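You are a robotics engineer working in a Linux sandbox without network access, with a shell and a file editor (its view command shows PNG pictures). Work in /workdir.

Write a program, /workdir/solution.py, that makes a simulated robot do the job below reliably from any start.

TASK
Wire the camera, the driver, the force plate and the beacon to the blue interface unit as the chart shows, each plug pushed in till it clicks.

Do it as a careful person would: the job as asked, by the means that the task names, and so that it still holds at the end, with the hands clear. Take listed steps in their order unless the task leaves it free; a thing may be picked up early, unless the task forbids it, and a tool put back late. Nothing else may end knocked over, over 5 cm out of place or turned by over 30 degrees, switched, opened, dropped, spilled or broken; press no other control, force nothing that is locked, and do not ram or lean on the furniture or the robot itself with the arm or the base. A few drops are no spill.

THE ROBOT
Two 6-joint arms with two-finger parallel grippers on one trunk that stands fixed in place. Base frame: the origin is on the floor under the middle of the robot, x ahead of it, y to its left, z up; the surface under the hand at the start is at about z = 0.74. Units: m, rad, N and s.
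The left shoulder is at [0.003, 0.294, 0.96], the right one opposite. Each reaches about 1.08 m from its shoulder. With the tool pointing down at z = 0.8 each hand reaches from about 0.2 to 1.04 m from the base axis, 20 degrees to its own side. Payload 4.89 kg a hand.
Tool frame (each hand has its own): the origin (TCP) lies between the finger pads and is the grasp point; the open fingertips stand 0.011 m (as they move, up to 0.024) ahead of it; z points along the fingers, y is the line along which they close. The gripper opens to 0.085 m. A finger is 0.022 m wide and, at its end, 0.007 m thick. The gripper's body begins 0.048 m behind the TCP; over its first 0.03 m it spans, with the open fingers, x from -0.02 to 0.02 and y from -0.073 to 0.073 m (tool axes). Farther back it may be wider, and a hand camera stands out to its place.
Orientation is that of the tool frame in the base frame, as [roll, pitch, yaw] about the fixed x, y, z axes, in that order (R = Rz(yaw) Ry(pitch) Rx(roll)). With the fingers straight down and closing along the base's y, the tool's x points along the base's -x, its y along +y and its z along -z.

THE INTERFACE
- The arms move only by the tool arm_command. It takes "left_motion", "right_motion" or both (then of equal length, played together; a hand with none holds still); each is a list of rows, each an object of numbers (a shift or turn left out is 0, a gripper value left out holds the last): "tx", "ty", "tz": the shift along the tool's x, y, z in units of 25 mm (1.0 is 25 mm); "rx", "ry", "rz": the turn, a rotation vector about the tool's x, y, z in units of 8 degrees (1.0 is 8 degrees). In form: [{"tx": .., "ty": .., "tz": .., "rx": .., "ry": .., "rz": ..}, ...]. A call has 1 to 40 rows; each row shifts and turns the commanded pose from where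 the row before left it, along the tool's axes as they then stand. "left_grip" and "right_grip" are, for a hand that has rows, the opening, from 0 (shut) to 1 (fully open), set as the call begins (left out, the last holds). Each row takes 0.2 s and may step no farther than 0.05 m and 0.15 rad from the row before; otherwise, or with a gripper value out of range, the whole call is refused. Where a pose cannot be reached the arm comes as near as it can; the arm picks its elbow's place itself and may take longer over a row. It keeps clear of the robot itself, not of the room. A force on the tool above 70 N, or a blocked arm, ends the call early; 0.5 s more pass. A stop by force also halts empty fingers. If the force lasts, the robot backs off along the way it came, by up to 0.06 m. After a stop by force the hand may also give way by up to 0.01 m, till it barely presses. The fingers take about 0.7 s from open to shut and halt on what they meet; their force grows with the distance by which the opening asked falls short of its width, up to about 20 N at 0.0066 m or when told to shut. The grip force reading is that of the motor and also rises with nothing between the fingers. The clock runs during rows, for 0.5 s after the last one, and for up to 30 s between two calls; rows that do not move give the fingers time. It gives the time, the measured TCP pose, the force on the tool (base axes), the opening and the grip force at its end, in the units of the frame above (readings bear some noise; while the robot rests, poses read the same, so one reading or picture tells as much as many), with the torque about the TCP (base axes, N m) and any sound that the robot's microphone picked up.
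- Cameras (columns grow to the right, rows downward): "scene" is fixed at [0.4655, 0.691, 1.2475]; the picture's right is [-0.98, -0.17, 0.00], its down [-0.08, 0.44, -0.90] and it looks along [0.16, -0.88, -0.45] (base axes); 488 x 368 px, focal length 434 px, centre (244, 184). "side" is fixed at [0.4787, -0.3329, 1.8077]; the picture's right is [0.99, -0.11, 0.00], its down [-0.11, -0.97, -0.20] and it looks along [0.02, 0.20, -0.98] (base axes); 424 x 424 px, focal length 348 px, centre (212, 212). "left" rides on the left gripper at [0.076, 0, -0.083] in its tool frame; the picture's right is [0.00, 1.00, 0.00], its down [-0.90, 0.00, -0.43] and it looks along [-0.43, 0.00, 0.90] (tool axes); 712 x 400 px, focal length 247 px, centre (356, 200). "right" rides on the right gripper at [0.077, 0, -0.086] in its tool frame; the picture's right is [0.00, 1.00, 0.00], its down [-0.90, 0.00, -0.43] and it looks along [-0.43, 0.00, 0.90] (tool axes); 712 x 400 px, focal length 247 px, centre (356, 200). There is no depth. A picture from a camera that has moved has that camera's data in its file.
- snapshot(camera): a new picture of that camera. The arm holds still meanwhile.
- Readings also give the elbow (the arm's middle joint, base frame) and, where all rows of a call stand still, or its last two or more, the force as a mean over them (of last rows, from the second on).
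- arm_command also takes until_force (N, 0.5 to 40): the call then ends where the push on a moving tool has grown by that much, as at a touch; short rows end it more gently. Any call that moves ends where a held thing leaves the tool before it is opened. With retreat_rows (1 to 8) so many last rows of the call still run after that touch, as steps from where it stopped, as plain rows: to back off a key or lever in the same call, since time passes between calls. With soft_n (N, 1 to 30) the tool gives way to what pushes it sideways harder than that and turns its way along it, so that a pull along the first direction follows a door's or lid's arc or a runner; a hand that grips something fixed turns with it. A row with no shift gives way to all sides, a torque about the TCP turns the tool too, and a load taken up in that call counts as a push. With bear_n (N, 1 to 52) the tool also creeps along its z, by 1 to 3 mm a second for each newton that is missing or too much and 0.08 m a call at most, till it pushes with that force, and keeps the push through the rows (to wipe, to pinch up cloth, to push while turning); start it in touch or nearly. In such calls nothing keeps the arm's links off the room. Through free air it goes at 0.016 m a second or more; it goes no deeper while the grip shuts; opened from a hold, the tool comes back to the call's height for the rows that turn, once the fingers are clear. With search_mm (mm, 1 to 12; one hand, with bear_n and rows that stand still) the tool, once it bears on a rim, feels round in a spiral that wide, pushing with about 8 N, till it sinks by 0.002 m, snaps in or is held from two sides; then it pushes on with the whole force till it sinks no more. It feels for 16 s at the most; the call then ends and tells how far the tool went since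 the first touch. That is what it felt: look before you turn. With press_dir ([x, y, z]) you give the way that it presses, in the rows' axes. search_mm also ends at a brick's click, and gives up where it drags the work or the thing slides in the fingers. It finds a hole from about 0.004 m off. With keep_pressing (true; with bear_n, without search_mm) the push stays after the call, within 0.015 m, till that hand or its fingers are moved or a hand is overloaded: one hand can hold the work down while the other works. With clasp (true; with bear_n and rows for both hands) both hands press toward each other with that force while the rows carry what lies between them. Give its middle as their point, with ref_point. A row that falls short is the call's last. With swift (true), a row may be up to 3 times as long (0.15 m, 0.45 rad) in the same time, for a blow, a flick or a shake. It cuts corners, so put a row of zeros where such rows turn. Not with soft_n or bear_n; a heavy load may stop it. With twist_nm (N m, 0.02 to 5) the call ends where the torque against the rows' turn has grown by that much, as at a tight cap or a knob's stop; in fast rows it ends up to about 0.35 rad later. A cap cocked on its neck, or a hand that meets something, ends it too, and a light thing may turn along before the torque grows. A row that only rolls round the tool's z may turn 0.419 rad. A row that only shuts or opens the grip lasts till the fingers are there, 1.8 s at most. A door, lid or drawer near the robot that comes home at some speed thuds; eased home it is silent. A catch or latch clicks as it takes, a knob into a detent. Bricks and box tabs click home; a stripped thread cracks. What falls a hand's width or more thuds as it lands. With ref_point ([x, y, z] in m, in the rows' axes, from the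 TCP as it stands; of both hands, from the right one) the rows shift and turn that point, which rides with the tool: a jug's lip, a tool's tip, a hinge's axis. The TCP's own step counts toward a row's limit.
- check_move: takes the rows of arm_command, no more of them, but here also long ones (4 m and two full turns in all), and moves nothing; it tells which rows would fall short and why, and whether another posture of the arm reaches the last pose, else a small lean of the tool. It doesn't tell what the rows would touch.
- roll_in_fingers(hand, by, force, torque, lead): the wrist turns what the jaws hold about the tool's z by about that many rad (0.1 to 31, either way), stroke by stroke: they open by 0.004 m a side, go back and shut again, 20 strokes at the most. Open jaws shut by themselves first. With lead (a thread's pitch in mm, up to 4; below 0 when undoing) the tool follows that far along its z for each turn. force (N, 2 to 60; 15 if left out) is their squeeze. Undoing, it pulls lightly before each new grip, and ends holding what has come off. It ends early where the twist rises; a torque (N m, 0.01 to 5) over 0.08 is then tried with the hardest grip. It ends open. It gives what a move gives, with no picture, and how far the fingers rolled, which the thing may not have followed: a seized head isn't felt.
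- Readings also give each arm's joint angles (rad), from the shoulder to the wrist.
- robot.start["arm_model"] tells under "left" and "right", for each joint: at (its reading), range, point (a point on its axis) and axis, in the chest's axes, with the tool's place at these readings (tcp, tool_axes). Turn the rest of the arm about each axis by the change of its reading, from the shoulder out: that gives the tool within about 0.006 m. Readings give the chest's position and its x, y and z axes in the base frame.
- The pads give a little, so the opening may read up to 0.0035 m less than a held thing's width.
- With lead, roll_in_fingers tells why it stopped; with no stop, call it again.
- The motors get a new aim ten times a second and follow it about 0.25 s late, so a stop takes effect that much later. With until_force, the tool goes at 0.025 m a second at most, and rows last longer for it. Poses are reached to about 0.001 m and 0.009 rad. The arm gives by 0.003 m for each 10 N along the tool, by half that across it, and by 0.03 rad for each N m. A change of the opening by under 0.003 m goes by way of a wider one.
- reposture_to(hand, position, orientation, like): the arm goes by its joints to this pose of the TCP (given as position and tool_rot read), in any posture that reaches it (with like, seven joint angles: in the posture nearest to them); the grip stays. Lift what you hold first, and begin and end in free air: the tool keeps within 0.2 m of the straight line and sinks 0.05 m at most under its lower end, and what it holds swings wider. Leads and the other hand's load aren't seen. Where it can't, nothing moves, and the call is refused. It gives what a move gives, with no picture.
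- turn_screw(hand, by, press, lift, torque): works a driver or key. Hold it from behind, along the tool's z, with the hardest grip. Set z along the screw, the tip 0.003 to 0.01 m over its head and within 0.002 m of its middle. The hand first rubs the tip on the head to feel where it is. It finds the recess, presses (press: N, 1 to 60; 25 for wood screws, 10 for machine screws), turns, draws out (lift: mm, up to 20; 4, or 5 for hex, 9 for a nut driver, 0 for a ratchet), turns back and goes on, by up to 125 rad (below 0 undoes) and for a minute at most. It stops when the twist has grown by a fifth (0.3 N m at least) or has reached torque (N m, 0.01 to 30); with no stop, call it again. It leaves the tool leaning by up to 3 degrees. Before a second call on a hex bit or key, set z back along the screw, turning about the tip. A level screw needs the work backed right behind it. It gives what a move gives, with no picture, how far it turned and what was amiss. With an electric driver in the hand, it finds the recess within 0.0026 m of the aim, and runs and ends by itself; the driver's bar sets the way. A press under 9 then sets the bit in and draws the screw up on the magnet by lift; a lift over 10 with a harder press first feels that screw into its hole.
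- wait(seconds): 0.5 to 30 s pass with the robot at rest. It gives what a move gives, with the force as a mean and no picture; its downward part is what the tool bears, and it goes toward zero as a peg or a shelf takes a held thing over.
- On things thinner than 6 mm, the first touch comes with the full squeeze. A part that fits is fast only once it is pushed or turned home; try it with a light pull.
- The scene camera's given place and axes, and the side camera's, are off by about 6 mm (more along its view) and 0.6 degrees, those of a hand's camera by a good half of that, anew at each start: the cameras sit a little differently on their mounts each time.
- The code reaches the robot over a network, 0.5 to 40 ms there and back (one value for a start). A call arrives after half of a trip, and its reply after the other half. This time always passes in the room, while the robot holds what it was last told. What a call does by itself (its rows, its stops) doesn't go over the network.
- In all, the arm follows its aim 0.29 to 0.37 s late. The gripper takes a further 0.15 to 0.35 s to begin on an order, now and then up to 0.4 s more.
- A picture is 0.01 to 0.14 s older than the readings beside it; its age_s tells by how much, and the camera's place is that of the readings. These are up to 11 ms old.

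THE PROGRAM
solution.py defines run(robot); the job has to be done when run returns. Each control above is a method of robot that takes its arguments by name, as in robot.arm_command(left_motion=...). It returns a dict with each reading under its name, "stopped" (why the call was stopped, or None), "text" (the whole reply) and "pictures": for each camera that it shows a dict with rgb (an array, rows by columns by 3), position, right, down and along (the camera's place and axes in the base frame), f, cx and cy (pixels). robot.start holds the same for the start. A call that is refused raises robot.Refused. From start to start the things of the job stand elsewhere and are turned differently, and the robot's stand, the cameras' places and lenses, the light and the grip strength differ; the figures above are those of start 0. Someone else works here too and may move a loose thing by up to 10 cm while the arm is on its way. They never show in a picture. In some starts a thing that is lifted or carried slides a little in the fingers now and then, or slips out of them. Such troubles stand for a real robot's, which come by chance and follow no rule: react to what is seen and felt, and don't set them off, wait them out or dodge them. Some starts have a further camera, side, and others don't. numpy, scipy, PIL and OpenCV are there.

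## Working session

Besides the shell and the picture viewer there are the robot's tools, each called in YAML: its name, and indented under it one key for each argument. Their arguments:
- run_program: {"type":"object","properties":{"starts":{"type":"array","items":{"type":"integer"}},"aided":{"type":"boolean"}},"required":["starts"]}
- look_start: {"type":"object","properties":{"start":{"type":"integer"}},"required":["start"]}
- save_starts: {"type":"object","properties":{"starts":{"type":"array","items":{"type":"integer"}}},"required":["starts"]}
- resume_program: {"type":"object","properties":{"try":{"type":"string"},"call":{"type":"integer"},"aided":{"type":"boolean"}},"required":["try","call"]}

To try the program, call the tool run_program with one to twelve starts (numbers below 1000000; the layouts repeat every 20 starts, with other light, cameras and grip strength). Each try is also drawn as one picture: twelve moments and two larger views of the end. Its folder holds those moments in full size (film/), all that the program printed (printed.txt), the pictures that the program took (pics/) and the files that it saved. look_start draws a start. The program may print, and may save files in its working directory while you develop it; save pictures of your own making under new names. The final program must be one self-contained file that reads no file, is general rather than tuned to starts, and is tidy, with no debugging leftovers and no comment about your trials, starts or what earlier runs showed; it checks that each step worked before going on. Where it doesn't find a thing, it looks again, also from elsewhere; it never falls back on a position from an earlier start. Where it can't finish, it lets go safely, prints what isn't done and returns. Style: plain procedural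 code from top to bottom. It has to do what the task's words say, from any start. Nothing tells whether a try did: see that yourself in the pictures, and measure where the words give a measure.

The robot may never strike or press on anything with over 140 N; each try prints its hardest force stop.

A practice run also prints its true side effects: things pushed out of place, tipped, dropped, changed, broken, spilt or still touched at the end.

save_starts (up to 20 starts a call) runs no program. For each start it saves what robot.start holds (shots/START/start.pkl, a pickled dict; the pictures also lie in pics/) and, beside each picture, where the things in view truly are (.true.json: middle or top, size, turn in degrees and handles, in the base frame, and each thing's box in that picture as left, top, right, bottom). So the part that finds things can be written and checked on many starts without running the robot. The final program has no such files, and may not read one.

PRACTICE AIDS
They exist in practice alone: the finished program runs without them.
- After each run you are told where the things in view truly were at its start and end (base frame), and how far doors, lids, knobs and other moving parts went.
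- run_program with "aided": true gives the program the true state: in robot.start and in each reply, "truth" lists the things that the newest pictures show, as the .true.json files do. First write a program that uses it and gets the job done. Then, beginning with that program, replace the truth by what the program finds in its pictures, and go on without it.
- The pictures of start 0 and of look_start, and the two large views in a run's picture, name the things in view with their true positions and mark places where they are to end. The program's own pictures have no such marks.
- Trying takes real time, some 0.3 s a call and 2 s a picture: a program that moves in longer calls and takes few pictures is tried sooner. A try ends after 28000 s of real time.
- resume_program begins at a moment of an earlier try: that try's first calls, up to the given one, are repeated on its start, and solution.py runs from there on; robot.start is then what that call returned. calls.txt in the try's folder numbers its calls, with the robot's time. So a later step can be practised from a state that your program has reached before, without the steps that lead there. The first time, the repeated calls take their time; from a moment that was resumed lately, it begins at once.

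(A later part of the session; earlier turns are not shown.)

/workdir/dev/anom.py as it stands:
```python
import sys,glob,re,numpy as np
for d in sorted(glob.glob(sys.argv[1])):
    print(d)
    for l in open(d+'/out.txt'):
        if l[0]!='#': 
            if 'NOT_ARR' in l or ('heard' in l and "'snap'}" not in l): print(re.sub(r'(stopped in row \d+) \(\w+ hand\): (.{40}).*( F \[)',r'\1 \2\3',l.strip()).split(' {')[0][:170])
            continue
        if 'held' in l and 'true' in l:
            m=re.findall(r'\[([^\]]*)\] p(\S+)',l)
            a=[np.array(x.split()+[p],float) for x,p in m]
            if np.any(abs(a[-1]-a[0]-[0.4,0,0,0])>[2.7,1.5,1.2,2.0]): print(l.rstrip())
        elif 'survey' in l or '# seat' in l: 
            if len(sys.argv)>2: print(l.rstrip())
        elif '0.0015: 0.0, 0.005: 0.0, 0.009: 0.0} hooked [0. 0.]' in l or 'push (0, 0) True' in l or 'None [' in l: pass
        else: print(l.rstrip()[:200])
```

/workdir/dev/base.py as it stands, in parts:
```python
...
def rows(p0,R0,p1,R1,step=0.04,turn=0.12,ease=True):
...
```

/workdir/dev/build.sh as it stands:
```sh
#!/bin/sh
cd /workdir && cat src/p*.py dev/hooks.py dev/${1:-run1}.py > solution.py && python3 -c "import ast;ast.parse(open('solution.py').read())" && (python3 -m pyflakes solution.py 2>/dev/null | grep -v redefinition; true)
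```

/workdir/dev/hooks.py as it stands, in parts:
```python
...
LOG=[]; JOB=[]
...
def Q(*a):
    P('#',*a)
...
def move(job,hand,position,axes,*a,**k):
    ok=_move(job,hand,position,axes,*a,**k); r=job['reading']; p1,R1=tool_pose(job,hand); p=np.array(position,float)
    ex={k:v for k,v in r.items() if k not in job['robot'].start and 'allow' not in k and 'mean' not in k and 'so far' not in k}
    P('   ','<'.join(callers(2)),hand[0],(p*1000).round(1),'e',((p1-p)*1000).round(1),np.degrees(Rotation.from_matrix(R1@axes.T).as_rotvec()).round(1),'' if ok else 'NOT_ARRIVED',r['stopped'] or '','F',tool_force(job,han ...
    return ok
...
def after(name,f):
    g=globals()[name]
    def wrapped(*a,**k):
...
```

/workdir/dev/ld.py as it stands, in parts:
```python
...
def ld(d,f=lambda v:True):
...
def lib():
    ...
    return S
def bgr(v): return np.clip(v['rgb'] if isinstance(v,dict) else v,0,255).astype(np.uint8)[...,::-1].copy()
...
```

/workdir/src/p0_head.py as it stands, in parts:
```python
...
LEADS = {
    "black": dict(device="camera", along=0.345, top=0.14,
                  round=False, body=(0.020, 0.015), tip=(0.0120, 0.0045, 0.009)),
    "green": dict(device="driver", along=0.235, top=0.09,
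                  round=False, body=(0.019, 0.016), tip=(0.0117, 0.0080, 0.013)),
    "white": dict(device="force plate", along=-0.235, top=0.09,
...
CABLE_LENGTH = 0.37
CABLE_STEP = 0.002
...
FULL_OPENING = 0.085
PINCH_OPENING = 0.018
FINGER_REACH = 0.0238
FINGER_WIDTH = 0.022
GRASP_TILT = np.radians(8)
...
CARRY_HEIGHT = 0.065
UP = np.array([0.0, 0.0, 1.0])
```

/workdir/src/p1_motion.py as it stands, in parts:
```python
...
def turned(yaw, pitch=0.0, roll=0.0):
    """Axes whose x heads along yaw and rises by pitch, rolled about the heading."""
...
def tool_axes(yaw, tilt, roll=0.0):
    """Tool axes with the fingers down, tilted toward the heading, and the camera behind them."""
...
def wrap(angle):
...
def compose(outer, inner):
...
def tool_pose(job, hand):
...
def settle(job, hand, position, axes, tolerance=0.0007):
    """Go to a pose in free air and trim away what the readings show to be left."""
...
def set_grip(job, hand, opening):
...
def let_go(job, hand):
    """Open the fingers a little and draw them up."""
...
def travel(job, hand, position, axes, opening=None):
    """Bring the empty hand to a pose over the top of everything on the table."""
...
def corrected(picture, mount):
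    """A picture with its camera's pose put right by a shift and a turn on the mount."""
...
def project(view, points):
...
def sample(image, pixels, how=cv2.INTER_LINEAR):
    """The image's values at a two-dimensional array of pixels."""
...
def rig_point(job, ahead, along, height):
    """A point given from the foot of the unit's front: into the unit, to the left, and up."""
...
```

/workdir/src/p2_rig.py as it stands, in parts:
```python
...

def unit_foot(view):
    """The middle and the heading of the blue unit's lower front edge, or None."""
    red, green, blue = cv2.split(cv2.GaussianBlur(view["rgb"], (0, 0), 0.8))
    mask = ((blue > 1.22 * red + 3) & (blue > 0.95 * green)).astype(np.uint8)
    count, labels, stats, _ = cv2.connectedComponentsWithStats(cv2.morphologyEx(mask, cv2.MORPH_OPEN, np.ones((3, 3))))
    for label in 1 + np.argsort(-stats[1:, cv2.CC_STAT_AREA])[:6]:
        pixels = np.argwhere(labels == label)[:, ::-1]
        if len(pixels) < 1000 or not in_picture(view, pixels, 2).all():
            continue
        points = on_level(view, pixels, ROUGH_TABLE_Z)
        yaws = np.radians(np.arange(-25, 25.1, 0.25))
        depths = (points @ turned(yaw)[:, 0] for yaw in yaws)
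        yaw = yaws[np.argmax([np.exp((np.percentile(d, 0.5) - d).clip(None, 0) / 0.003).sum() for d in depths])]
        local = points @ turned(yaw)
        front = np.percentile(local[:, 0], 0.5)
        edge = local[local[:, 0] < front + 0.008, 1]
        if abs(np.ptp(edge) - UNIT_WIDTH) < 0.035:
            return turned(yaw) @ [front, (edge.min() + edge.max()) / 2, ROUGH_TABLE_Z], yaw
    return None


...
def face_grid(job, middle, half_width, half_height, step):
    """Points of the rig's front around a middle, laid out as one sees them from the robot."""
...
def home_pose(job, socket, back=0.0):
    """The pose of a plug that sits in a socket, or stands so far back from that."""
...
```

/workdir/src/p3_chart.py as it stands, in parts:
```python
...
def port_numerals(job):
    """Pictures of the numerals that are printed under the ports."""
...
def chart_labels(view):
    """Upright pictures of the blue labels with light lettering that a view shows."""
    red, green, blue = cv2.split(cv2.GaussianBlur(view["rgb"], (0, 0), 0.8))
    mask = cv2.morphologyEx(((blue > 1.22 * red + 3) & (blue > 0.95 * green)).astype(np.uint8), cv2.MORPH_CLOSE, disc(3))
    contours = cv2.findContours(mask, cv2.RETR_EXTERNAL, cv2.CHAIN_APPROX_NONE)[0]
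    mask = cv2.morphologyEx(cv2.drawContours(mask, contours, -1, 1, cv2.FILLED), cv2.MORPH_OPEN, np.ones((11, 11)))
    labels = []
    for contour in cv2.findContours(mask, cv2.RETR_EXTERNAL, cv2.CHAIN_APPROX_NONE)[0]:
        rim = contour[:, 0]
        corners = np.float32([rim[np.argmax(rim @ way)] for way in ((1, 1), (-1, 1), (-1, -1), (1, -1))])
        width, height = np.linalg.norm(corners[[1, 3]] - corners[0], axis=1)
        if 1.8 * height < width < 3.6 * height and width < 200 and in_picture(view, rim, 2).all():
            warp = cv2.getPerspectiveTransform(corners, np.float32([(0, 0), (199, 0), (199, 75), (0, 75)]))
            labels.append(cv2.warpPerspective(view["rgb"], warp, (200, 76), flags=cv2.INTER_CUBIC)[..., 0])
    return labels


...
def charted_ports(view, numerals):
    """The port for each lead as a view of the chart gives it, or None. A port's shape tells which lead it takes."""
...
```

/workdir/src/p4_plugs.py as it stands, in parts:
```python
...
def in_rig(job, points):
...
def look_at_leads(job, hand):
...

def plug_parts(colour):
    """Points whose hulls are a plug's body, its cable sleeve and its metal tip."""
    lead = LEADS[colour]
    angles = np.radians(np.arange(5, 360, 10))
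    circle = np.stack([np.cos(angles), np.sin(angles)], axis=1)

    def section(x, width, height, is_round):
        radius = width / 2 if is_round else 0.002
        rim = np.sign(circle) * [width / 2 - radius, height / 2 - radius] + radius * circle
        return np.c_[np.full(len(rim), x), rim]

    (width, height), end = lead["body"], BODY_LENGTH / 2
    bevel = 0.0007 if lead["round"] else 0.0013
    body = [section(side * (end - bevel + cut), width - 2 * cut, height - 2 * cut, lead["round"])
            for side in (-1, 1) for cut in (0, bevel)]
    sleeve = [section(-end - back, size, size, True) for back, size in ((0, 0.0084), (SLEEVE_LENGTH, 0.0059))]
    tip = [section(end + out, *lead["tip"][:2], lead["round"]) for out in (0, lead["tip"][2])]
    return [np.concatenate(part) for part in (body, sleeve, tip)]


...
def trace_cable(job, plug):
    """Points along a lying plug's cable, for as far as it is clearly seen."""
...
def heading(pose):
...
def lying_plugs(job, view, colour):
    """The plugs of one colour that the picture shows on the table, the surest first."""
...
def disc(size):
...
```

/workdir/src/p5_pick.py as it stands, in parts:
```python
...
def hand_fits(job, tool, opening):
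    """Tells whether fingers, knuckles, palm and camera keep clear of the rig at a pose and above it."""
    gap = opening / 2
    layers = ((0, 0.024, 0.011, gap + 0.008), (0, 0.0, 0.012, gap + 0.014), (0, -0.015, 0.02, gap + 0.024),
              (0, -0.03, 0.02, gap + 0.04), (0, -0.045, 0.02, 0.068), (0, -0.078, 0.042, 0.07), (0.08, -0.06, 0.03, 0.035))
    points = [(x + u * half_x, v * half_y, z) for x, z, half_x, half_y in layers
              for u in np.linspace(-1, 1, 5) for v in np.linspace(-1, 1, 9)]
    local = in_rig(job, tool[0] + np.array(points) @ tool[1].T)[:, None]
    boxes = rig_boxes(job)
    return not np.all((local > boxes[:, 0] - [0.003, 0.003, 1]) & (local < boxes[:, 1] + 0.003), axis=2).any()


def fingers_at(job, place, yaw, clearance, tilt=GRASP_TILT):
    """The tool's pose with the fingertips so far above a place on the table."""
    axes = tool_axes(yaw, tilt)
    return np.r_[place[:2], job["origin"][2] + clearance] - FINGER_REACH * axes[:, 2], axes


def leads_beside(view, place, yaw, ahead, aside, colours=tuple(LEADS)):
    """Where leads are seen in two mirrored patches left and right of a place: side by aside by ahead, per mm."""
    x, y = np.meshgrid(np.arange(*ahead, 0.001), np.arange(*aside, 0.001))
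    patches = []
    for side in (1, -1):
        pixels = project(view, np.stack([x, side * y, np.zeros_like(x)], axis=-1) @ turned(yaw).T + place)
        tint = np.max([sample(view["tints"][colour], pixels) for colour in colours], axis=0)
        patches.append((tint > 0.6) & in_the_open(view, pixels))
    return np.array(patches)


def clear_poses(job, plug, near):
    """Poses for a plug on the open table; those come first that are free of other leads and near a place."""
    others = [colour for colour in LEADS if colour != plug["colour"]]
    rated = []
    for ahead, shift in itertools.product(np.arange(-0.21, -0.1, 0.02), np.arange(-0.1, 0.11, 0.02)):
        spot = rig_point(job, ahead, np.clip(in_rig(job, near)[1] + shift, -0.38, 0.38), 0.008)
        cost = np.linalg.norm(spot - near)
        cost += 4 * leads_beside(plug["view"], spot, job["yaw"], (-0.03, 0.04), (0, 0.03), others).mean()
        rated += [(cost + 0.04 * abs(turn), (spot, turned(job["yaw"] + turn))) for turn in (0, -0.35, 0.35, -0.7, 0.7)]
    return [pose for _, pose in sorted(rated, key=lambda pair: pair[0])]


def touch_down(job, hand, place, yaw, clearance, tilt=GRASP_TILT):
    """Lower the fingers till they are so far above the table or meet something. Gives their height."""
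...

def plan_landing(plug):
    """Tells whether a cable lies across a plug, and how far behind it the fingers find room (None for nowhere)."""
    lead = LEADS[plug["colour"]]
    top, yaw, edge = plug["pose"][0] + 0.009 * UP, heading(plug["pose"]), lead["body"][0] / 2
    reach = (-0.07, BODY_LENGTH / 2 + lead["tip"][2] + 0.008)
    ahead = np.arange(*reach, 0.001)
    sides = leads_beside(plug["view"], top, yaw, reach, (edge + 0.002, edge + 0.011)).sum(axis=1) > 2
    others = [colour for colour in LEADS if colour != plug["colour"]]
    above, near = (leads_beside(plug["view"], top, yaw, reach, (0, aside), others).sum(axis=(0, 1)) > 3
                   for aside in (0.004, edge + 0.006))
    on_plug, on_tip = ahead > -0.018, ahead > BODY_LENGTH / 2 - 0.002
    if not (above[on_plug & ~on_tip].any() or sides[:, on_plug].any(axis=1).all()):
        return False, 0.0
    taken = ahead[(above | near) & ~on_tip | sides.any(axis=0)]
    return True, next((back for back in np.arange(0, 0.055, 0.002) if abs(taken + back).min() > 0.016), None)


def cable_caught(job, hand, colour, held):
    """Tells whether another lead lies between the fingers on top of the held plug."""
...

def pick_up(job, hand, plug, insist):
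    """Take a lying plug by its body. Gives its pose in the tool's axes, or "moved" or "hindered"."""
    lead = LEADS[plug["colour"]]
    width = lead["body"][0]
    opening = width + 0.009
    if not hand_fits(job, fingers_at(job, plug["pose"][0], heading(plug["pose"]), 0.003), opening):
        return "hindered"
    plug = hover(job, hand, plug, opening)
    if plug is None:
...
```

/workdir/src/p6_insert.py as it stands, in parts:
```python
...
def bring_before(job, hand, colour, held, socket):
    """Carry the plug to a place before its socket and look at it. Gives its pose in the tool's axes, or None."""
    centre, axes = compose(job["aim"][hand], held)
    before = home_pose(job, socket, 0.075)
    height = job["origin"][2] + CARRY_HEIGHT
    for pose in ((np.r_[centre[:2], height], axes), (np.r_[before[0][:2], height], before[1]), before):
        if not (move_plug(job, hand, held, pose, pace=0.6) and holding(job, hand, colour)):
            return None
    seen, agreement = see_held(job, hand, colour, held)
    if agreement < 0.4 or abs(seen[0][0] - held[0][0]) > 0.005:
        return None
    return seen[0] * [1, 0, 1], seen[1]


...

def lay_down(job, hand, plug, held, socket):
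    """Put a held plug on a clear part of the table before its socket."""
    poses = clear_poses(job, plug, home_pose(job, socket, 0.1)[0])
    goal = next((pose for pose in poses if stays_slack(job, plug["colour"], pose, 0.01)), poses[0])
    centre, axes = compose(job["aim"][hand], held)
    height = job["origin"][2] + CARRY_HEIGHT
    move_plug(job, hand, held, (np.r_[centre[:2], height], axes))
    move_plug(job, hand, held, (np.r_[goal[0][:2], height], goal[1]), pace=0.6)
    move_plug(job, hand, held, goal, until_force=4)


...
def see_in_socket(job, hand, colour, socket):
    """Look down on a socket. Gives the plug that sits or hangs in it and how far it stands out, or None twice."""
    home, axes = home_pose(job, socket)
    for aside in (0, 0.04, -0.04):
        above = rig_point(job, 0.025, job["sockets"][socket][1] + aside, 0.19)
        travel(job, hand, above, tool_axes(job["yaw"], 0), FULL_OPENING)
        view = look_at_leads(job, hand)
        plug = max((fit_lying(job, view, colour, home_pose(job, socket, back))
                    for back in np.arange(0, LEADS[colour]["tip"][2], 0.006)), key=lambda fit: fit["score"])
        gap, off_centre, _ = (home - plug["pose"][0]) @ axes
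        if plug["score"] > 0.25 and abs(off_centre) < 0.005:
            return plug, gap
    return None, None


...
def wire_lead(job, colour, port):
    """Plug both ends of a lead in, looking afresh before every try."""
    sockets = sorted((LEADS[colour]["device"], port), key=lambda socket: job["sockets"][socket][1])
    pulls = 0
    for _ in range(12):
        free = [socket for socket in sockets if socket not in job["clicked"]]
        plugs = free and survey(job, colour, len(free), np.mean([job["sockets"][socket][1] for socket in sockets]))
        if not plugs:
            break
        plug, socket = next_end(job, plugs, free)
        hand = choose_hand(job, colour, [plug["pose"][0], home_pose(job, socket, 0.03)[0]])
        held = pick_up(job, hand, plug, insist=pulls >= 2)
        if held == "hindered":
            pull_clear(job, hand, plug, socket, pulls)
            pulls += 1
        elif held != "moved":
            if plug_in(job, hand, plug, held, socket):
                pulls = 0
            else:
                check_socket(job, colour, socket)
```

```bash
cd /workdir && python3 dev/anom.py 'runs/012*'; grep -h '^# seat' runs/012*/out.txt | sed 's/# seat //' | tr '\n' ';'
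```

```text
runs/012_start25
# CHART None 23
# CHART None 24
# white PICK hindered 42 ([-58.0, -59.0], -69, 0.99)
#    pinch [-75. -10.   4.] 0.024
touch_down<pull_clear r [ 706.7 -129.2  760.9] e [-0.2  0.5  6.7] [0.  0.2 0.1] NOT_ARRIVED stopped in row 4 the force on the tool changed by as much F [0.6 0.3 1.5] w 0.
# white PICK hindered 43 ([-54.0, -59.0], -62, 0.98)
#    pinch [-88.   9.   3.] 0.048
touch_down<pull_clear r [ 693.7 -110.   760.9] e [-0.8  0.3  3.2] [-0.2 -0.2 -0.3] NOT_ARRIVED stopped in row 4 the force on the tool changed by as much F [-0.2 -0.8  0.4
# white PICK hindered 48 ([-49.0, -40.0], -56, 0.98)
#    pinch [-74.  -1.   5.] 0.018000000000000002
touch_down<pull_clear r [ 707.5 -120.7  760.9] e [-0.4  0.1  6.5] [-0.1  0.1  0. ] NOT_ARRIVED stopped in row 4 the force on the tool changed by as much F [-0.8 -0.7  2.6
# white PICK hindered 49 ([-44.0, -36.0], -47, 0.97)
#    pinch [-83.   7.   3.] 0.03
touch_down<pull_clear r [ 698.2 -112.8  760.9] e [0.8 0.4 7.1] [ 0.2 -0.2  0.2] NOT_ARRIVED stopped in row 4 the force on the tool changed by as much F [-0.1 -1.3  1.9] w
travel<see_in_socket l [806.5 -95.8 930.1] e [-1.8 11.6 -0.4] [ 0.1 -0.2 -0.2] NOT_ARRIVED  F [ 1.1 -0.2 -0.1] w 0.0853 0.1 t 696.3
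runs/012_start27
# green PICK hindered 33 ([-2.0, 178.0], -61, 0.99)
#    pinch [-73. 299.   3.] 0.114
touch_down<pull_clear l [659.  179.4 761. ] e [-0.9 -0.9  3.1] [-0.1 -0.  -0.1] NOT_ARRIVED stopped in row 4 the force on the tool changed by as much F [ 0.  -0.4  0.9] w
pull_clear<wire_lead l [489.4 145.7 776. ] e [105.1  57.8  -0.4] [  0.1   0.1 -34.2] NOT_ARRIVED stopped in row 5 the force on the tool changed by as much F [ 0.7 -1.7 -1
travel<look_at l [594.5 203.4 910.2] e [-1.6  0.6 -0.6] [ 0.1 -0.1 -0.1]   F [ 0.4  0.8 -1. ] w 0.0131 0.2 t 248.9
# green PICK hindered 34 ([-37.0, 237.0], -40, 0.98)
#    pinch [-96. 284.   3.] 0.048
touch_down<pull_clear l [635.4 164.6 761. ] e [-2.1  0.1  3.2] [-0.2  0.1 -0.2] NOT_ARRIVED stopped in row 4 the force on the tool changed by as much F [ 0.3 -0.7  2.1] w
#    CAUGHT 41
# green PICK hindered 41 ([-79.0, 68.0], -14, 1.0)
#    pinch [-191.  102.    3.] 0.09
touch_down<pull_clear l [540.2 -17.4 761. ] e [-0.5  1.2  3.2] [ 0.1 -0.4 -0. ] NOT_ARRIVED stopped in row 4 the force on the tool changed by as much F [ 0.2 -0.5 -0.2] w
pull_clear<wire_lead l [525.7  -8.2 776. ] e [11.6 -7.2 -7.2] [-0.2 -0.1  0.1] NOT_ARRIVED stopped in row 2 the force on the tool changed by as much F [2.6 0.5 0.9] w 0.0
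# SEAT black camera 64 None
runs/012_start31
#    crossed green None view 33
# green PICK hindered 33 ([-113.0, 103.0], -29, 0.96)
#    pinch [-163.  132.    3.] 0.03
touch_down<pull_clear l [568.8  12.2 761. ] e [0.9 1.  5. ] [-0.1 -0.1 -0.1] NOT_ARRIVED stopped in row 4 the force on the tool changed by as much F [-0.8  0.3  1.5] w 0.
#    crossed green 0.0 view 39
black camera 62 (-0.6, 0.99);black 2 63 (-0.8, 0.91);green driver 64 (-0.6, 0.93);green 3 65 (-0.5, 0.85);white force plate 66 (-0.6, 0.97);white 4 67 (-0.1, 0.9);orange beacon 68 (-0.4, 1.0);orange 6 69 (-0.5, 1.0);black 2 65 (-0.0, 0.95);green driver 66 (-0.1, 1.0);green 3 67 (-0.7, 0.89);white force plate 68 (-0.1, 0.93);white 4 69 (0.1, 0.88);orange beacon 70 (-0.8, 0.8);orange 6 71 (-0.2, 0.97);black camera 76 (0.6, 0.99);black 2 77 (-0.0, 0.94);green driver 78 (-0.0, 1.0);green 3 79 (-0.9, 0.89);white force plate 80 (-0.4, 0.88);white 4 81 (-0.1, 0.92);orange beacon 82 (-0.9, 0.8);orange 6 83 (-0.5, 0.92);black camera 58 (-0.9, 0.79);black 2 59 (-0.4, 0.94);green driver 60 (-1.0, 0.8);green 3 61 (-1.0, 0.89);white force plate 62 (-0.3, 1.0);white 4 63 (0.9, 1.0);orange beacon 64 (0.1, 1.0);orange 6 65 (0.1, 1.0);
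```

View /workdir/runs/012_start25/film.png

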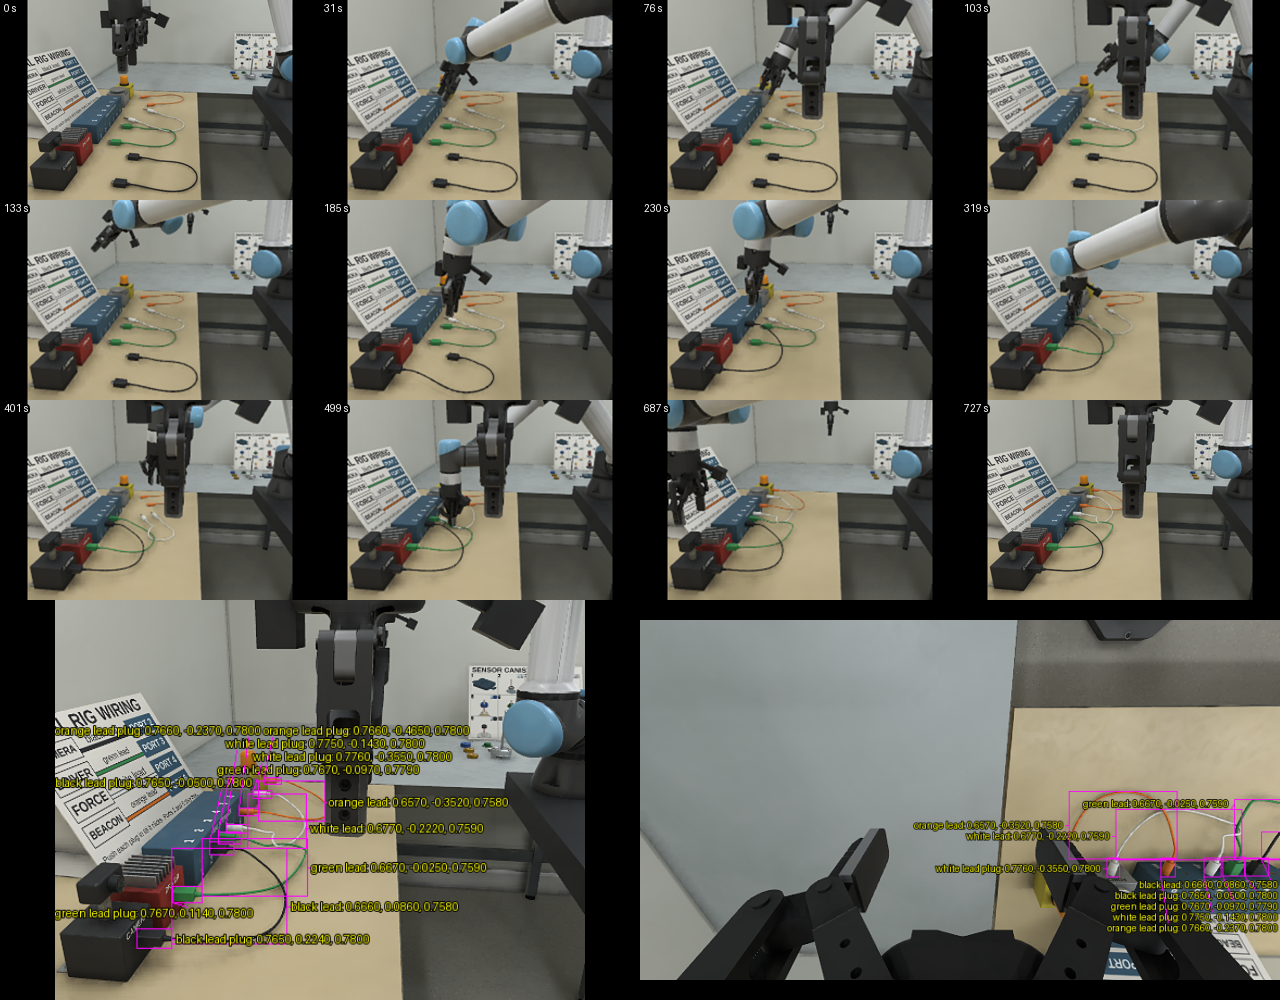

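```bash
cd /workdir && python3 dev/show.py a 4 0.8 '012*25:23,24,42,43,44,48,49,50' '012*27:32,33,34,35,40,41,42,43'; awk '/PICK hindered 42/,/look 43/' runs/012_start25/out.txt | sed 's/stopped in row \([0-9]*\).* F \[/stop\1 F [/' | cut -c1-170;  awk '/PICK hindered 33/,/look 34/' runs/012_start27/out.txt | sed 's/stopped in row \([0-9]*\).* F \[/stop\1 F [/' | cut -c1-190
```

```text
# white PICK hindered 42 ([-58.0, -59.0], -69, 0.99) 
#    pinch [-75. -10.   4.] 0.024
    travel<pull_clear r [ 706.7 -129.2  910.1] e [ 0.2  0.8 -0.3] [0.1 0.1 0.1]   F [ 0.1  0.5 -0.2] w 0.0181 0.0 t 345.9 
    travel<pull_clear r [ 706.7 -129.2  793.9] e [-0.3  0.2  0.3] [0.1 0.1 0.1]   F [-0.2 -0.5 -0.4] w 0.0181 0.1 t 348.1 
    touch_down<pull_clear r [ 706.7 -129.2  760.9] e [-0.2  0.5  6.7] [0.  0.2 0.1] NOT_ARRIVED stop4 F [0.6 0.3 1.5] w 0.0181 0.9 t 350.2 {'stopped in row 4 (right hand)
    settle<touch_down r [ 706.7 -129.2  768.6] e [-0.4  0.4 -0.7] [ 0.1 -0.2 -0.4]   F [ 0.  -0.3 -0.1] w 0.0181 0.0 t 351.3 
    set_grip<pull_clear r [ 706.7 -129.2  768.6] e [-0.4  0.5 -0.6] [ 0.1 -0.2 -0.4]   F [-0.1  0.   0.2] w 0.0019 41.8 t 353.6 
    set_grip<let_go r [ 706.7 -129.2  768.6] e [-0.4  0.5 -0.5] [ 0.1 -0.2 -0.4]   F [-0.1  0.1  0.4] w 0.0123 0.1 t 356.0 
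    let_go<pull_clear r [ 706.7 -129.2  803.6] e [ 0.   0.5 -0.6] [ 0.1 -0.4 -0.4]   F [0.5 1.2 0. ] w 0.0121 0.1 t 357.9 
    travel<look_at r [ 706.7 -129.2  910.1] e [-1.1  0.3 -0.8] [ 0.1 -0.4 -0.4]   F [-0.1 -1.  -0.5] w 0.0124 0.0 t 360.1 
    travel<look_at r [ 653.6 -250.4  978.3] e [-1.2  1.  -0.1] [-0.1 -0.3 -0.2]   F [ 0.1 -0.3  0.6] w 0.0852 0.1 t 366.2 
  look 43 r look_at<survey<wire_lead
# green PICK hindered 33 ([-2.0, 178.0], -61, 0.99) 
#    pinch [-73. 299.   3.] 0.114
    travel<pull_clear l [659.  179.4 910.2] e [-0.5  0.4 -0. ] [-0.2 -0.1 -0.1]   F [ 0.2 -0.2 -0.4] w 0.0179 0.0 t 228.2 
    travel<pull_clear l [659.  179.4 794. ] e [-0.1 -0.8  0.7] [-0.2 -0.1 -0.1]   F [-0.2  0.6  0.4] w 0.0179 0.1 t 230.4 
    touch_down<pull_clear l [659.  179.4 761. ] e [-0.9 -0.9  3.1] [-0.1 -0.  -0.1] NOT_ARRIVED stop4 F [ 0.  -0.4  0.9] w 0.0179 0.2 t 232.7 {'stopped in row 4 (left hand)': "the force on t
    settle<touch_down l [659.  179.4 765.1] e [ 1.4  0.  -0.7] [-0.2 -0.1 -0.1]   F [-0.1 -0.2 -0.1] w 0.0179 0.1 t 233.7 
    settle<touch_down l [659.  179.4 765.1] e [ 0.6  0.6 -0.6] [-0.2 -0.1 -0.1]   F [-0.6  0.3 -0.3] w 0.0179 0.1 t 234.8 
    set_grip<pull_clear l [659.  179.4 765.1] e [0.4 0.2 0.1] [ 0.3 -0.3 -0.1]   F [-0.1  0.  -0.1] w 0.0033 40.9 t 237.2 
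    pull_clear<wire_lead l [609.3 213.6 776. ] e [ 0.   0.2 -0.4] [ 0.3 -0.3 -0.1]   F [ 2.6  0.2 -0.8] w 0.0033 40.7 t 240.5 
    pull_clear<wire_lead l [489.4 145.7 776. ] e [105.1  57.8  -0.4] [  0.1   0.1 -34.2] NOT_ARRIVED stop5 F [ 0.7 -1.7 -1.8] w 0.0033 40.6 t 242.6 {'stopped in row 5 (left hand)': "the forc
    set_grip<let_go l [594.5 203.5 775.6] e [0.1 0.7 0. ] [ 0.  -0.2 -0.1]   F [ 2.2 -1.3 -0.2] w 0.012 0.1 t 244.8 
    let_go<pull_clear l [594.5 203.4 810.6] e [-0.9  0.3 -0.8] [-0.1 -0.1 -0.2]   F [ 5.7 -1.6 -1.2] w 0.0127 0.1 t 246.7 
    travel<look_at l [594.5 203.4 910.2] e [-1.6  0.6 -0.6] [ 0.1 -0.1 -0.1]   F [ 0.4  0.8 -1. ] w 0.0131 0.2 t 248.9 {'heard': 'pop'}
    travel<look_at l [602.8   9.8 979.3] e [-2.6  0.3  0.1] [ 0.1  0.2 -0.1]   F [0.3 0.  0.3] w 0.0852 0.3 t 252.2 
  look 34 l look_at<survey<wire_lead
```

View /workdir/v/a.png

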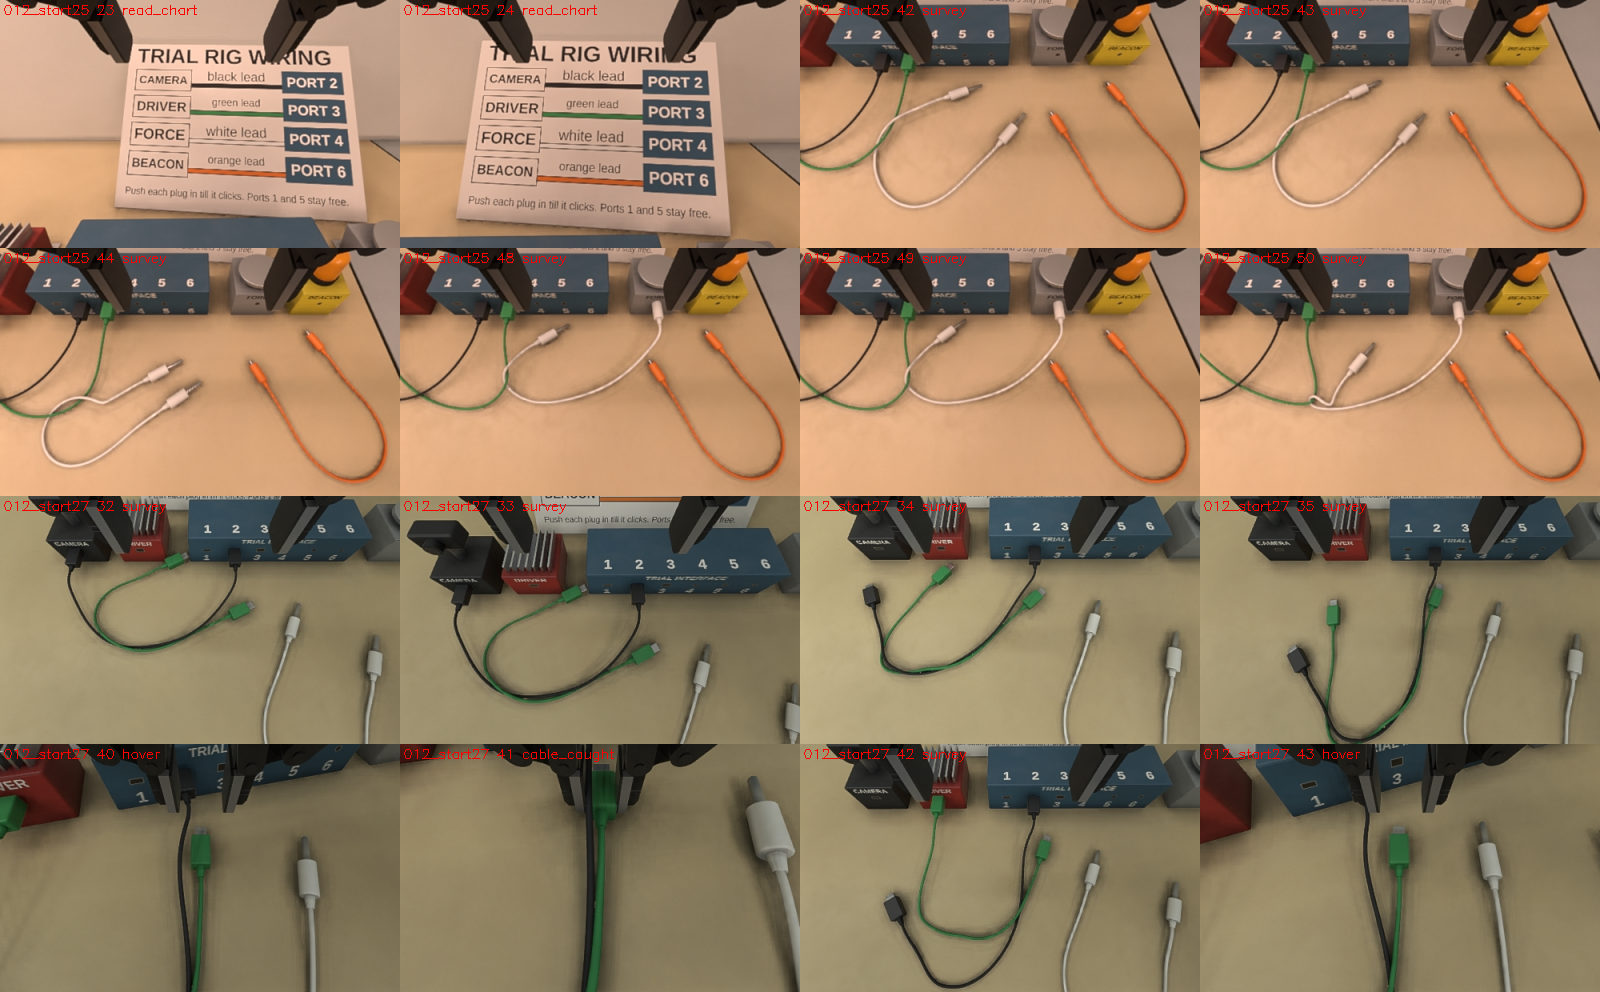

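```bash
cd /workdir && cat > /tmp/c.py <<'E'
import sys; sys.path.insert(0,'/workdir/dev')
from ld import *
S=lib(); rows=[]
for d in sorted(glob.glob('runs/00[569]*')+glob.glob('runs/01*')):
    job,vs=ld(d,lambda v:'find_unit' in v['tag'] or 'read_chart' in v['tag'] or v.get('note')=='chart')
    for v in vs:
        L=np.log(cv2.GaussianBlur(v['rgb'],(0,0),0.8)+12); b=L[...,2]-L[...,0]
        top=np.percentile(b,99)
        if 'find_unit' in v['tag']:
            v=S.corrected(v,job['mount'][v['hand']])
            g=S.face_grid(job,S.rig_point(job,0,0,0.005),0.14,0.001,0.001)
            foot=np.percentile(S.sample(b,S.project(v,g)),10)
        else: foot=np.nan
        rows.append((top,foot-top,np.percentile(b,80)-top,np.median(b[380:,300:400])-top,'find_unit' in v['tag']))
R=np.array(rows,float)
for k in (1,0):
    r=R[R[:,4]==k]; print(len(r)); print(np.nanpercentile(r[:,:4],[0,10,50,90,100],axis=0).round(2))
job,vs=ld('runs/012_start27',lambda v:v['i']==40); v=vs[0]
im=cv2.resize(bgr(v),None,fx=2,fy=2); im=np.clip(im*2.2,0,255).astype(np.uint8); gap=v['width']/2
for col,layers in (((0,0,255),((0.024,0.011,gap+0.008),(0,0.012,gap+0.014),(-0.015,0.02,gap+0.024),(-0.03,0.02,gap+0.04),(-0.045,0.02,0.068),(-0.06,0.02,0.07))),
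                   ((0,255,0),((0.024,0.011,gap+0.008),(0,0.012,gap+0.014),(-0.015,0.014,gap+0.024),(-0.028,0.014,gap+0.035),(-0.047,0.014,0.6*gap+0.05),(-0.065,0.02,0.068)))):
    for sx in (1,-1):
        for sy in (1,-1):
            p=S.project(v,v['tool'][0]+np.array([(sx*x,sy*y,z) for z,x,y in layers])@v['tool'][1].T)
            cv2.polylines(im,[(p*2).astype(np.int32)],False,col,1)
cv2.imwrite('v/a.png',im[440:][::-1,::-1])
E
python3 /tmp/c.py 2>/dev/null
```

```text
38
[[ 0.27 -0.51 -0.5  -0.6 ]
 [ 0.33 -0.48 -0.49 -0.59]
 [ 0.4  -0.44 -0.48 -0.56]
 [ 0.46 -0.38 -0.46 -0.48]
 [ 0.54 -0.35 -0.45 -0.47]]
29
[[ 0.2    nan -0.52 -0.67]
 [ 0.31   nan -0.51 -0.66]
 [ 0.42   nan -0.5  -0.63]
 [ 0.47   nan -0.49 -0.51]
 [ 0.58   nan -0.48 -0.49]]
```

View /workdir/v/a.png

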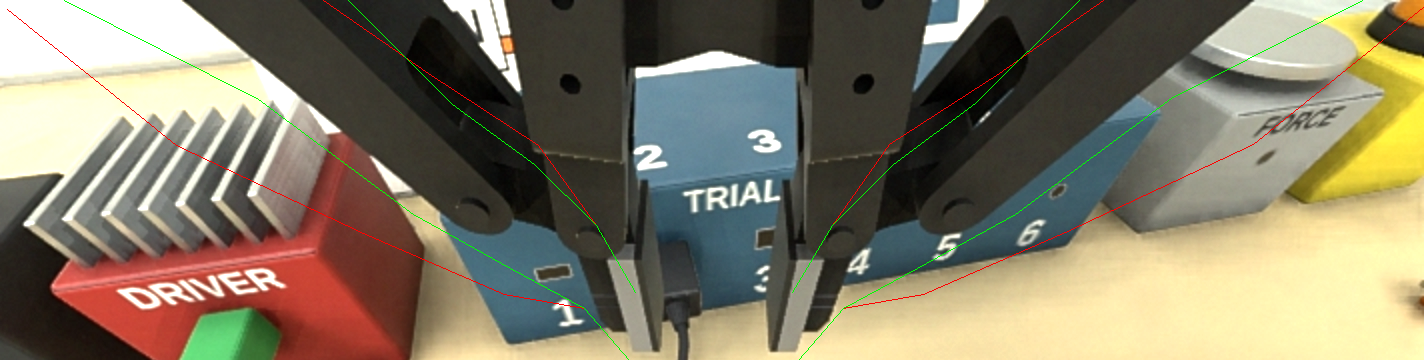

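```bash
cd /workdir && cp -r src /tmp/src_012 && python3 - <<'E'
def sub(f,old,new):
    s=open('src/'+f).read(); assert s.count(old)==1,(f,old,s.count(old)); open('src/'+f,'w').write(s.replace(old,new))
def between(f,a,b,new):
    s=open('src/'+f).read(); i=s.index(a); j=s.index(b,i) if b else len(s); open('src/'+f,'w').write(s[:i]+new+s[j:])

between('p2_rig.py','def unit_foot','    for label in 1 +','''def blue_parts(view):
    """A mask of the bluest things in a picture, whatever its colour cast."""
    red, green, blue = cv2.split(np.log(cv2.GaussianBlur(view["rgb"], (0, 0), 0.8) + 12))
    return ((blue - red > np.percentile(blue - red, 99) - 0.22) & (blue - green > -0.15)).astype(np.uint8)


def unit_foot(view):
    """The middle and the heading of the blue unit's lower front edge, or None."""
    mask = cv2.morphologyEx(blue_parts(view), cv2.MORPH_OPEN, np.ones((3, 3)))
    _, labels, stats, _ = cv2.connectedComponentsWithStats(mask)
''')
between('p3_chart.py','    red, green, blue =','    contours =','''    mask = cv2.morphologyEx(blue_parts(view), cv2.MORPH_CLOSE, disc(3))
''')

sub('p4_plugs.py','''def plug_parts(''','''def look_down_on(job, hand, place):
    """Look at the leads with the camera nearly straight above a place."""
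    ahead, along, _ = in_rig(job, place)
    travel(job, hand, rig_point(job, ahead + 0.04, along, 0.19), tool_axes(job["yaw"], 0), FULL_OPENING)
    return look_at_leads(job, hand)


def plug_parts(''')
sub('p6_insert.py','''        above = rig_point(job, 0.025, job["sockets"][socket][1] + aside, 0.19)
        travel(job, hand, above, tool_axes(job["yaw"], 0), FULL_OPENING)
        view = look_at_leads(job, hand)
''','''        view = look_down_on(job, hand, home + aside * axes[:, 1])
''')

sub('p5_pick.py','''(0, -0.03, 0.02, gap + 0.04), (0, -0.045, 0.02, 0.068), (0, -0.078, 0.042, 0.07), (0.08, -0.06, 0.03, 0.035))''',
'''(0, -0.028, 0.018, gap + 0.033), (0, -0.045, 0.018, 0.6 * gap + 0.048), (0, -0.062, 0.025, 0.068),
              (0, -0.078, 0.042, 0.07), (0.08, -0.06, 0.03, 0.035))''')
between('p5_pick.py','def fingers_at','def leads_beside','''def fingers_at(job, place, axes, clearance):
    """The tool's pose with the fingertips so far above a place on the table."""
    return np.r_[place[:2], job["origin"][2] + clearance] - FINGER_REACH * axes[:, 2], axes


''')
between('p5_pick.py','def clear_poses','def plan_landing','''def touch_down(job, hand, place, axes, clearance):
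    """Lower the fingers till they are so far above the table or meet something. Gives their height."""
    if not move(job, hand, *fingers_at(job, place, axes, clearance), until_force=5):
        clearance = (tool_pose(job, hand)[0] + FINGER_REACH * axes[:, 2] - job["origin"])[2] + 0.001
    settle(job, hand, *fingers_at(job, place, axes, clearance), tolerance=0.001)
    return clearance


def stays_slack(job, colour, pose, used):
    """Tells whether a cable that leaves a pose backward, with a length used up, still reaches its seated end."""
    tail = pose[0] - 0.03 * pose[1][:, 0]
    return all(np.linalg.norm(tail - home_pose(job, socket, 0.056)[0]) < CABLE_LENGTH - used - 0.09
               for socket, seated in job["clicked"].items() if seated == colour)


def plan_pull(job, plug, wanted):
    """Where to pinch a plug's cable, about so far behind it, and where to draw it: two places, each with tool axes."""
    path, view, colour = trace_cable(job, plug), plug["view"], plug["colour"]
    rated = []
    for index, turn in itertools.product(range(6, len(path) - 3, 3), (0, -0.35, 0.35, -0.7, 0.7, -1.05, 1.05)):
        pinch, way, used = path[index], path[index - 3] - path[index + 3], index * CABLE_STEP
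        yaw = np.arctan2(way[1], way[0])
        facing = job["yaw"] + wrap(2 * (yaw - job["yaw"])) / 2
        goal = pinch - PULL_LENGTH * turned(yaw + turn)[:, 0]
        pull = (pinch, tool_axes(facing, 0)), (goal, tool_axes(facing + turn / 2, 0))
        if in_rig(job, goal)[0] > -0.3 and all(hand_fits(job, fingers_at(job, *end, 0), PINCH_OPENING) for end in pull):
            cost = abs(used - wanted) + 0.03 * abs(turn) - 0.08 * np.cos(yaw + turn - job["yaw"])
            cost += 2 * leads_beside(view, pinch, yaw, (-0.016, 0.016), (0.006, 0.021)).mean()
            cost += 0.6 * leads_beside(view, goal, yaw + turn, (-0.015, PULL_LENGTH), (0, 0.016), other_leads(colour)).mean()
            cost += 0.1 * (not stays_slack(job, colour, (goal, turned(yaw + turn / 2)), used))
            rated.append((cost, pull))
    return min(rated, key=lambda pair: pair[0])[1] if rated else None


def seen_again(job, view, plug):
    """The plug as a new view shows it, or None if it no longer lies there."""
    for found in lying_plugs(job, view, plug["colour"]):
        turn = wrap(heading(found["pose"]) - heading(plug["pose"]))
        if np.linalg.norm(found["pose"][0] - plug["pose"][0]) < 0.012 and abs(turn) < 0.3:
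            return found
    return None


def pull_clear(job, hand, plug, tries):
    """Pinch the cable behind a plug that cannot be grasped as it lies, and draw the plug toward the open table."""
    plug = seen_again(job, look_down_on(job, hand, plug["cable"][15]), plug)
    pull = plug and plan_pull(job, plug, 0.02 + 0.02 * (tries % 3))
    if not pull:
        return
    pinch, goal = pull
    travel(job, hand, *fingers_at(job, *pinch, 0.03), PINCH_OPENING)
    if touch_down(job, hand, *pinch, -0.003) < 0.009 and 0.002 < set_grip(job, hand, 0.001) < 0.0075:
        move(job, hand, *fingers_at(job, *pinch, 0.012), pace=0.3)
        if not move(job, hand, *fingers_at(job, *goal, 0.012), until_force=4):
            at, axes = job["aim"][hand]
            goal = at + 0.3 * (pinch[0] - goal[0]), axes
        move(job, hand, *fingers_at(job, *goal, 0.005), pace=0.3)
    let_go(job, hand)


def grasp_axes(job, plug, opening):
    """Tool axes for grasping a lying plug, or None. At a round plug the hand may lean away from the rig."""
    for lean in (0, -0.17, 0.17) if LEADS[plug["colour"]]["round"] else (0,):
        axes = tool_axes(heading(plug["pose"]), GRASP_TILT, lean)
        if hand_fits(job, fingers_at(job, plug["pose"][0], axes, 0.003), opening):
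            return axes
    return None


''')
sub('p5_pick.py','''    others = [colour for colour in LEADS if colour != plug["colour"]]
''','''    others = other_leads(plug["colour"])
''')
sub('p5_pick.py','''def leads_beside(''','''def other_leads(colour):
    return [other for other in LEADS if other != colour]


def leads_beside(''')
between('p5_pick.py','def pick_up',None,'''def close_on(job, hand, place, axes, width, opening):
    """Lower the fingers round a plug and shut them. Tells whether they hold it and nothing else."""
    for clearance in (0.003 + 0.008 * abs(axes[2, 1]), 0.006):
        if touch_down(job, hand, place, axes, clearance) > 0.0075:
            break
        if abs(set_grip(job, hand, 0) - width) < 0.0015:
            return True
        set_grip(job, hand, opening)
    move(job, hand, *fingers_at(job, place, axes, 0.055))
    return False


def pick_up(job, hand, plug, insist):
    """Take a lying plug by its body. Gives its pose in the tool's axes, or "moved" or "hindered"."""
    lead = LEADS[plug["colour"]]
    opening = lead["body"][0] + 0.009
    axes = grasp_axes(job, plug, opening)
    if axes is None:
        return "hindered"
    travel(job, hand, *fingers_at(job, plug["pose"][0], axes, 0.08), opening)
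    plug = seen_again(job, look_at_leads(job, hand), plug)
    if plug is None:
        return "moved"
    centre, forward = plug["pose"][0], plug["pose"][1][:, 0]
    place, axes = centre - 0.0015 * forward, grasp_axes(job, plug, opening)
    crossed, back = plan_landing(plug)
    if axes is None or (back is None and not insist):
        return "hindered"
    landing = place - (back or 0.0) * forward
    retreat = landing - crossed * (lead["tip"][2] + 0.016) * forward
    if not hand_fits(job, fingers_at(job, retreat, axes, 0.003), opening):
        return "hindered"
    move(job, hand, *fingers_at(job, landing, axes, 0.028))
    if back and touch_down(job, hand, landing, axes, 0.006) < 0.0075:
        move(job, hand, *fingers_at(job, place, axes, 0.006), until_force=4)
    if not close_on(job, hand, place, axes, lead["body"][0], opening):
        return "hindered"
    at, axes = tool_pose(job, hand)
    held = (axes.T @ (centre - at) * [1, 0, 1], tool_axes(0, np.arcsin(-axes[2, 0])).T)
    if crossed:
        move(job, hand, at + retreat - place + 0.002 * UP, axes, until_force=3)
    if cable_caught(job, hand, plug["colour"], held):
        let_go(job, hand)
        return "hindered"
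    return held


''')
between('p6_insert.py','def lay_down','    centre, axes = compose(job["aim"][hand], held)\n    height = job["origin"][2] + CARRY_HEIGHT\n    move_plug','''def lay_down(job, hand, plug, held, socket):
    """Put a held plug on a clear part of the table before its socket."""
    near, colour = home_pose(job, socket, 0.1)[0], plug["colour"]
    rated = []
    for ahead, shift in itertools.product(np.arange(-0.21, -0.1, 0.02), np.arange(-0.1, 0.11, 0.02)):
        pose = rig_point(job, ahead, np.clip(in_rig(job, near)[1] + shift, -0.38, 0.38), 0.008), turned(job["yaw"])
        crowd = leads_beside(plug["view"], pose[0], job["yaw"], (-0.03, 0.04), (0, 0.03), other_leads(colour)).mean()
        rated.append((np.linalg.norm(pose[0] - near) + 4 * crowd + (not stays_slack(job, colour, pose, 0.01)), pose))
    goal = min(rated, key=lambda pair: pair[0])[1]
''')
sub('p6_insert.py','pull_clear(job, hand, plug, socket, pulls)','pull_clear(job, hand, plug, pulls)')
sub('p6_insert.py','insist=pulls >= 2','insist=pulls >= 3')
sub('p0_head.py','PINCH_OPENING = 0.018\n','PINCH_OPENING = 0.018\nPULL_LENGTH = 0.055\n')
s=open('dev/hooks.py').read()
import re
s=re.sub(r"after\('choose_pinch'.*\n","after('plan_pull',lambda r,job,plug,w:Q('   pull',len(LOG)-1,r and [(in_rig(job,e[0])[:2]*1000).round().tolist() for e in r]))\nafter('grasp_axes',lambda r,*a:r is not None and abs(r[2,1])>0.1 and Q('   lean'))\nafter('close_on',lambda r,*a:r or Q('   CLOSE FAILED'))\n",s)
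open('dev/hooks.py','w').write(s)
s=open('dev/anom.py').read()
s=s.replace("if 'NOT_ARR' in l or","if ('NOT_ARR' in l and 'touch_down<pull' not in l) or").replace(".split(' {')[0][:170])",".split(' {')[0][:170],'POP' if 'pop' in l else '')")
open('dev/anom.py','w').write(s)
E
dev/build.sh; cat > /tmp/c.py <<'E'
import sys; sys.path.insert(0,'/workdir/dev')
from ld import *
S=lib(); E=[]; C=[]
for d in sorted(glob.glob('runs/00[569]*')+glob.glob('runs/01*')):
    job,vs=ld(d,lambda v:'find_unit' in v['tag'] or 'read_chart' in v['tag'] or v.get('note')=='chart' or 'measure_ports' in v['tag'])
    job['sightings']=[(v,{1:0,2:0}) for v in vs if 'measure_ports' in v['tag']]; N=S.port_numerals(job)
    for v in vs:
        if 'find_unit' in v['tag']:
            f=S.unit_foot(v); E.append(np.r_[(f[0]-job['origin'])[:2]*1000,np.degrees(f[1])] if f else [np.nan]*3)
        elif 'measure_ports' not in v['tag']:
            r=S.charted_ports(v,N); C.append(r and tuple(r.values()))
E=np.array(E); print(len(E),np.isnan(E[:,0]).sum(),np.nanmin(E,0),np.nanmax(E,0)); print(len(C),set(C))
E
python3 /tmp/c.py
```

```text
38 0 [ 1.2884335  -8.77776472 -1.        ] [18.06744765  2.73279117  1.5       ]
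29 {(2, 3, 4, 6)}
```

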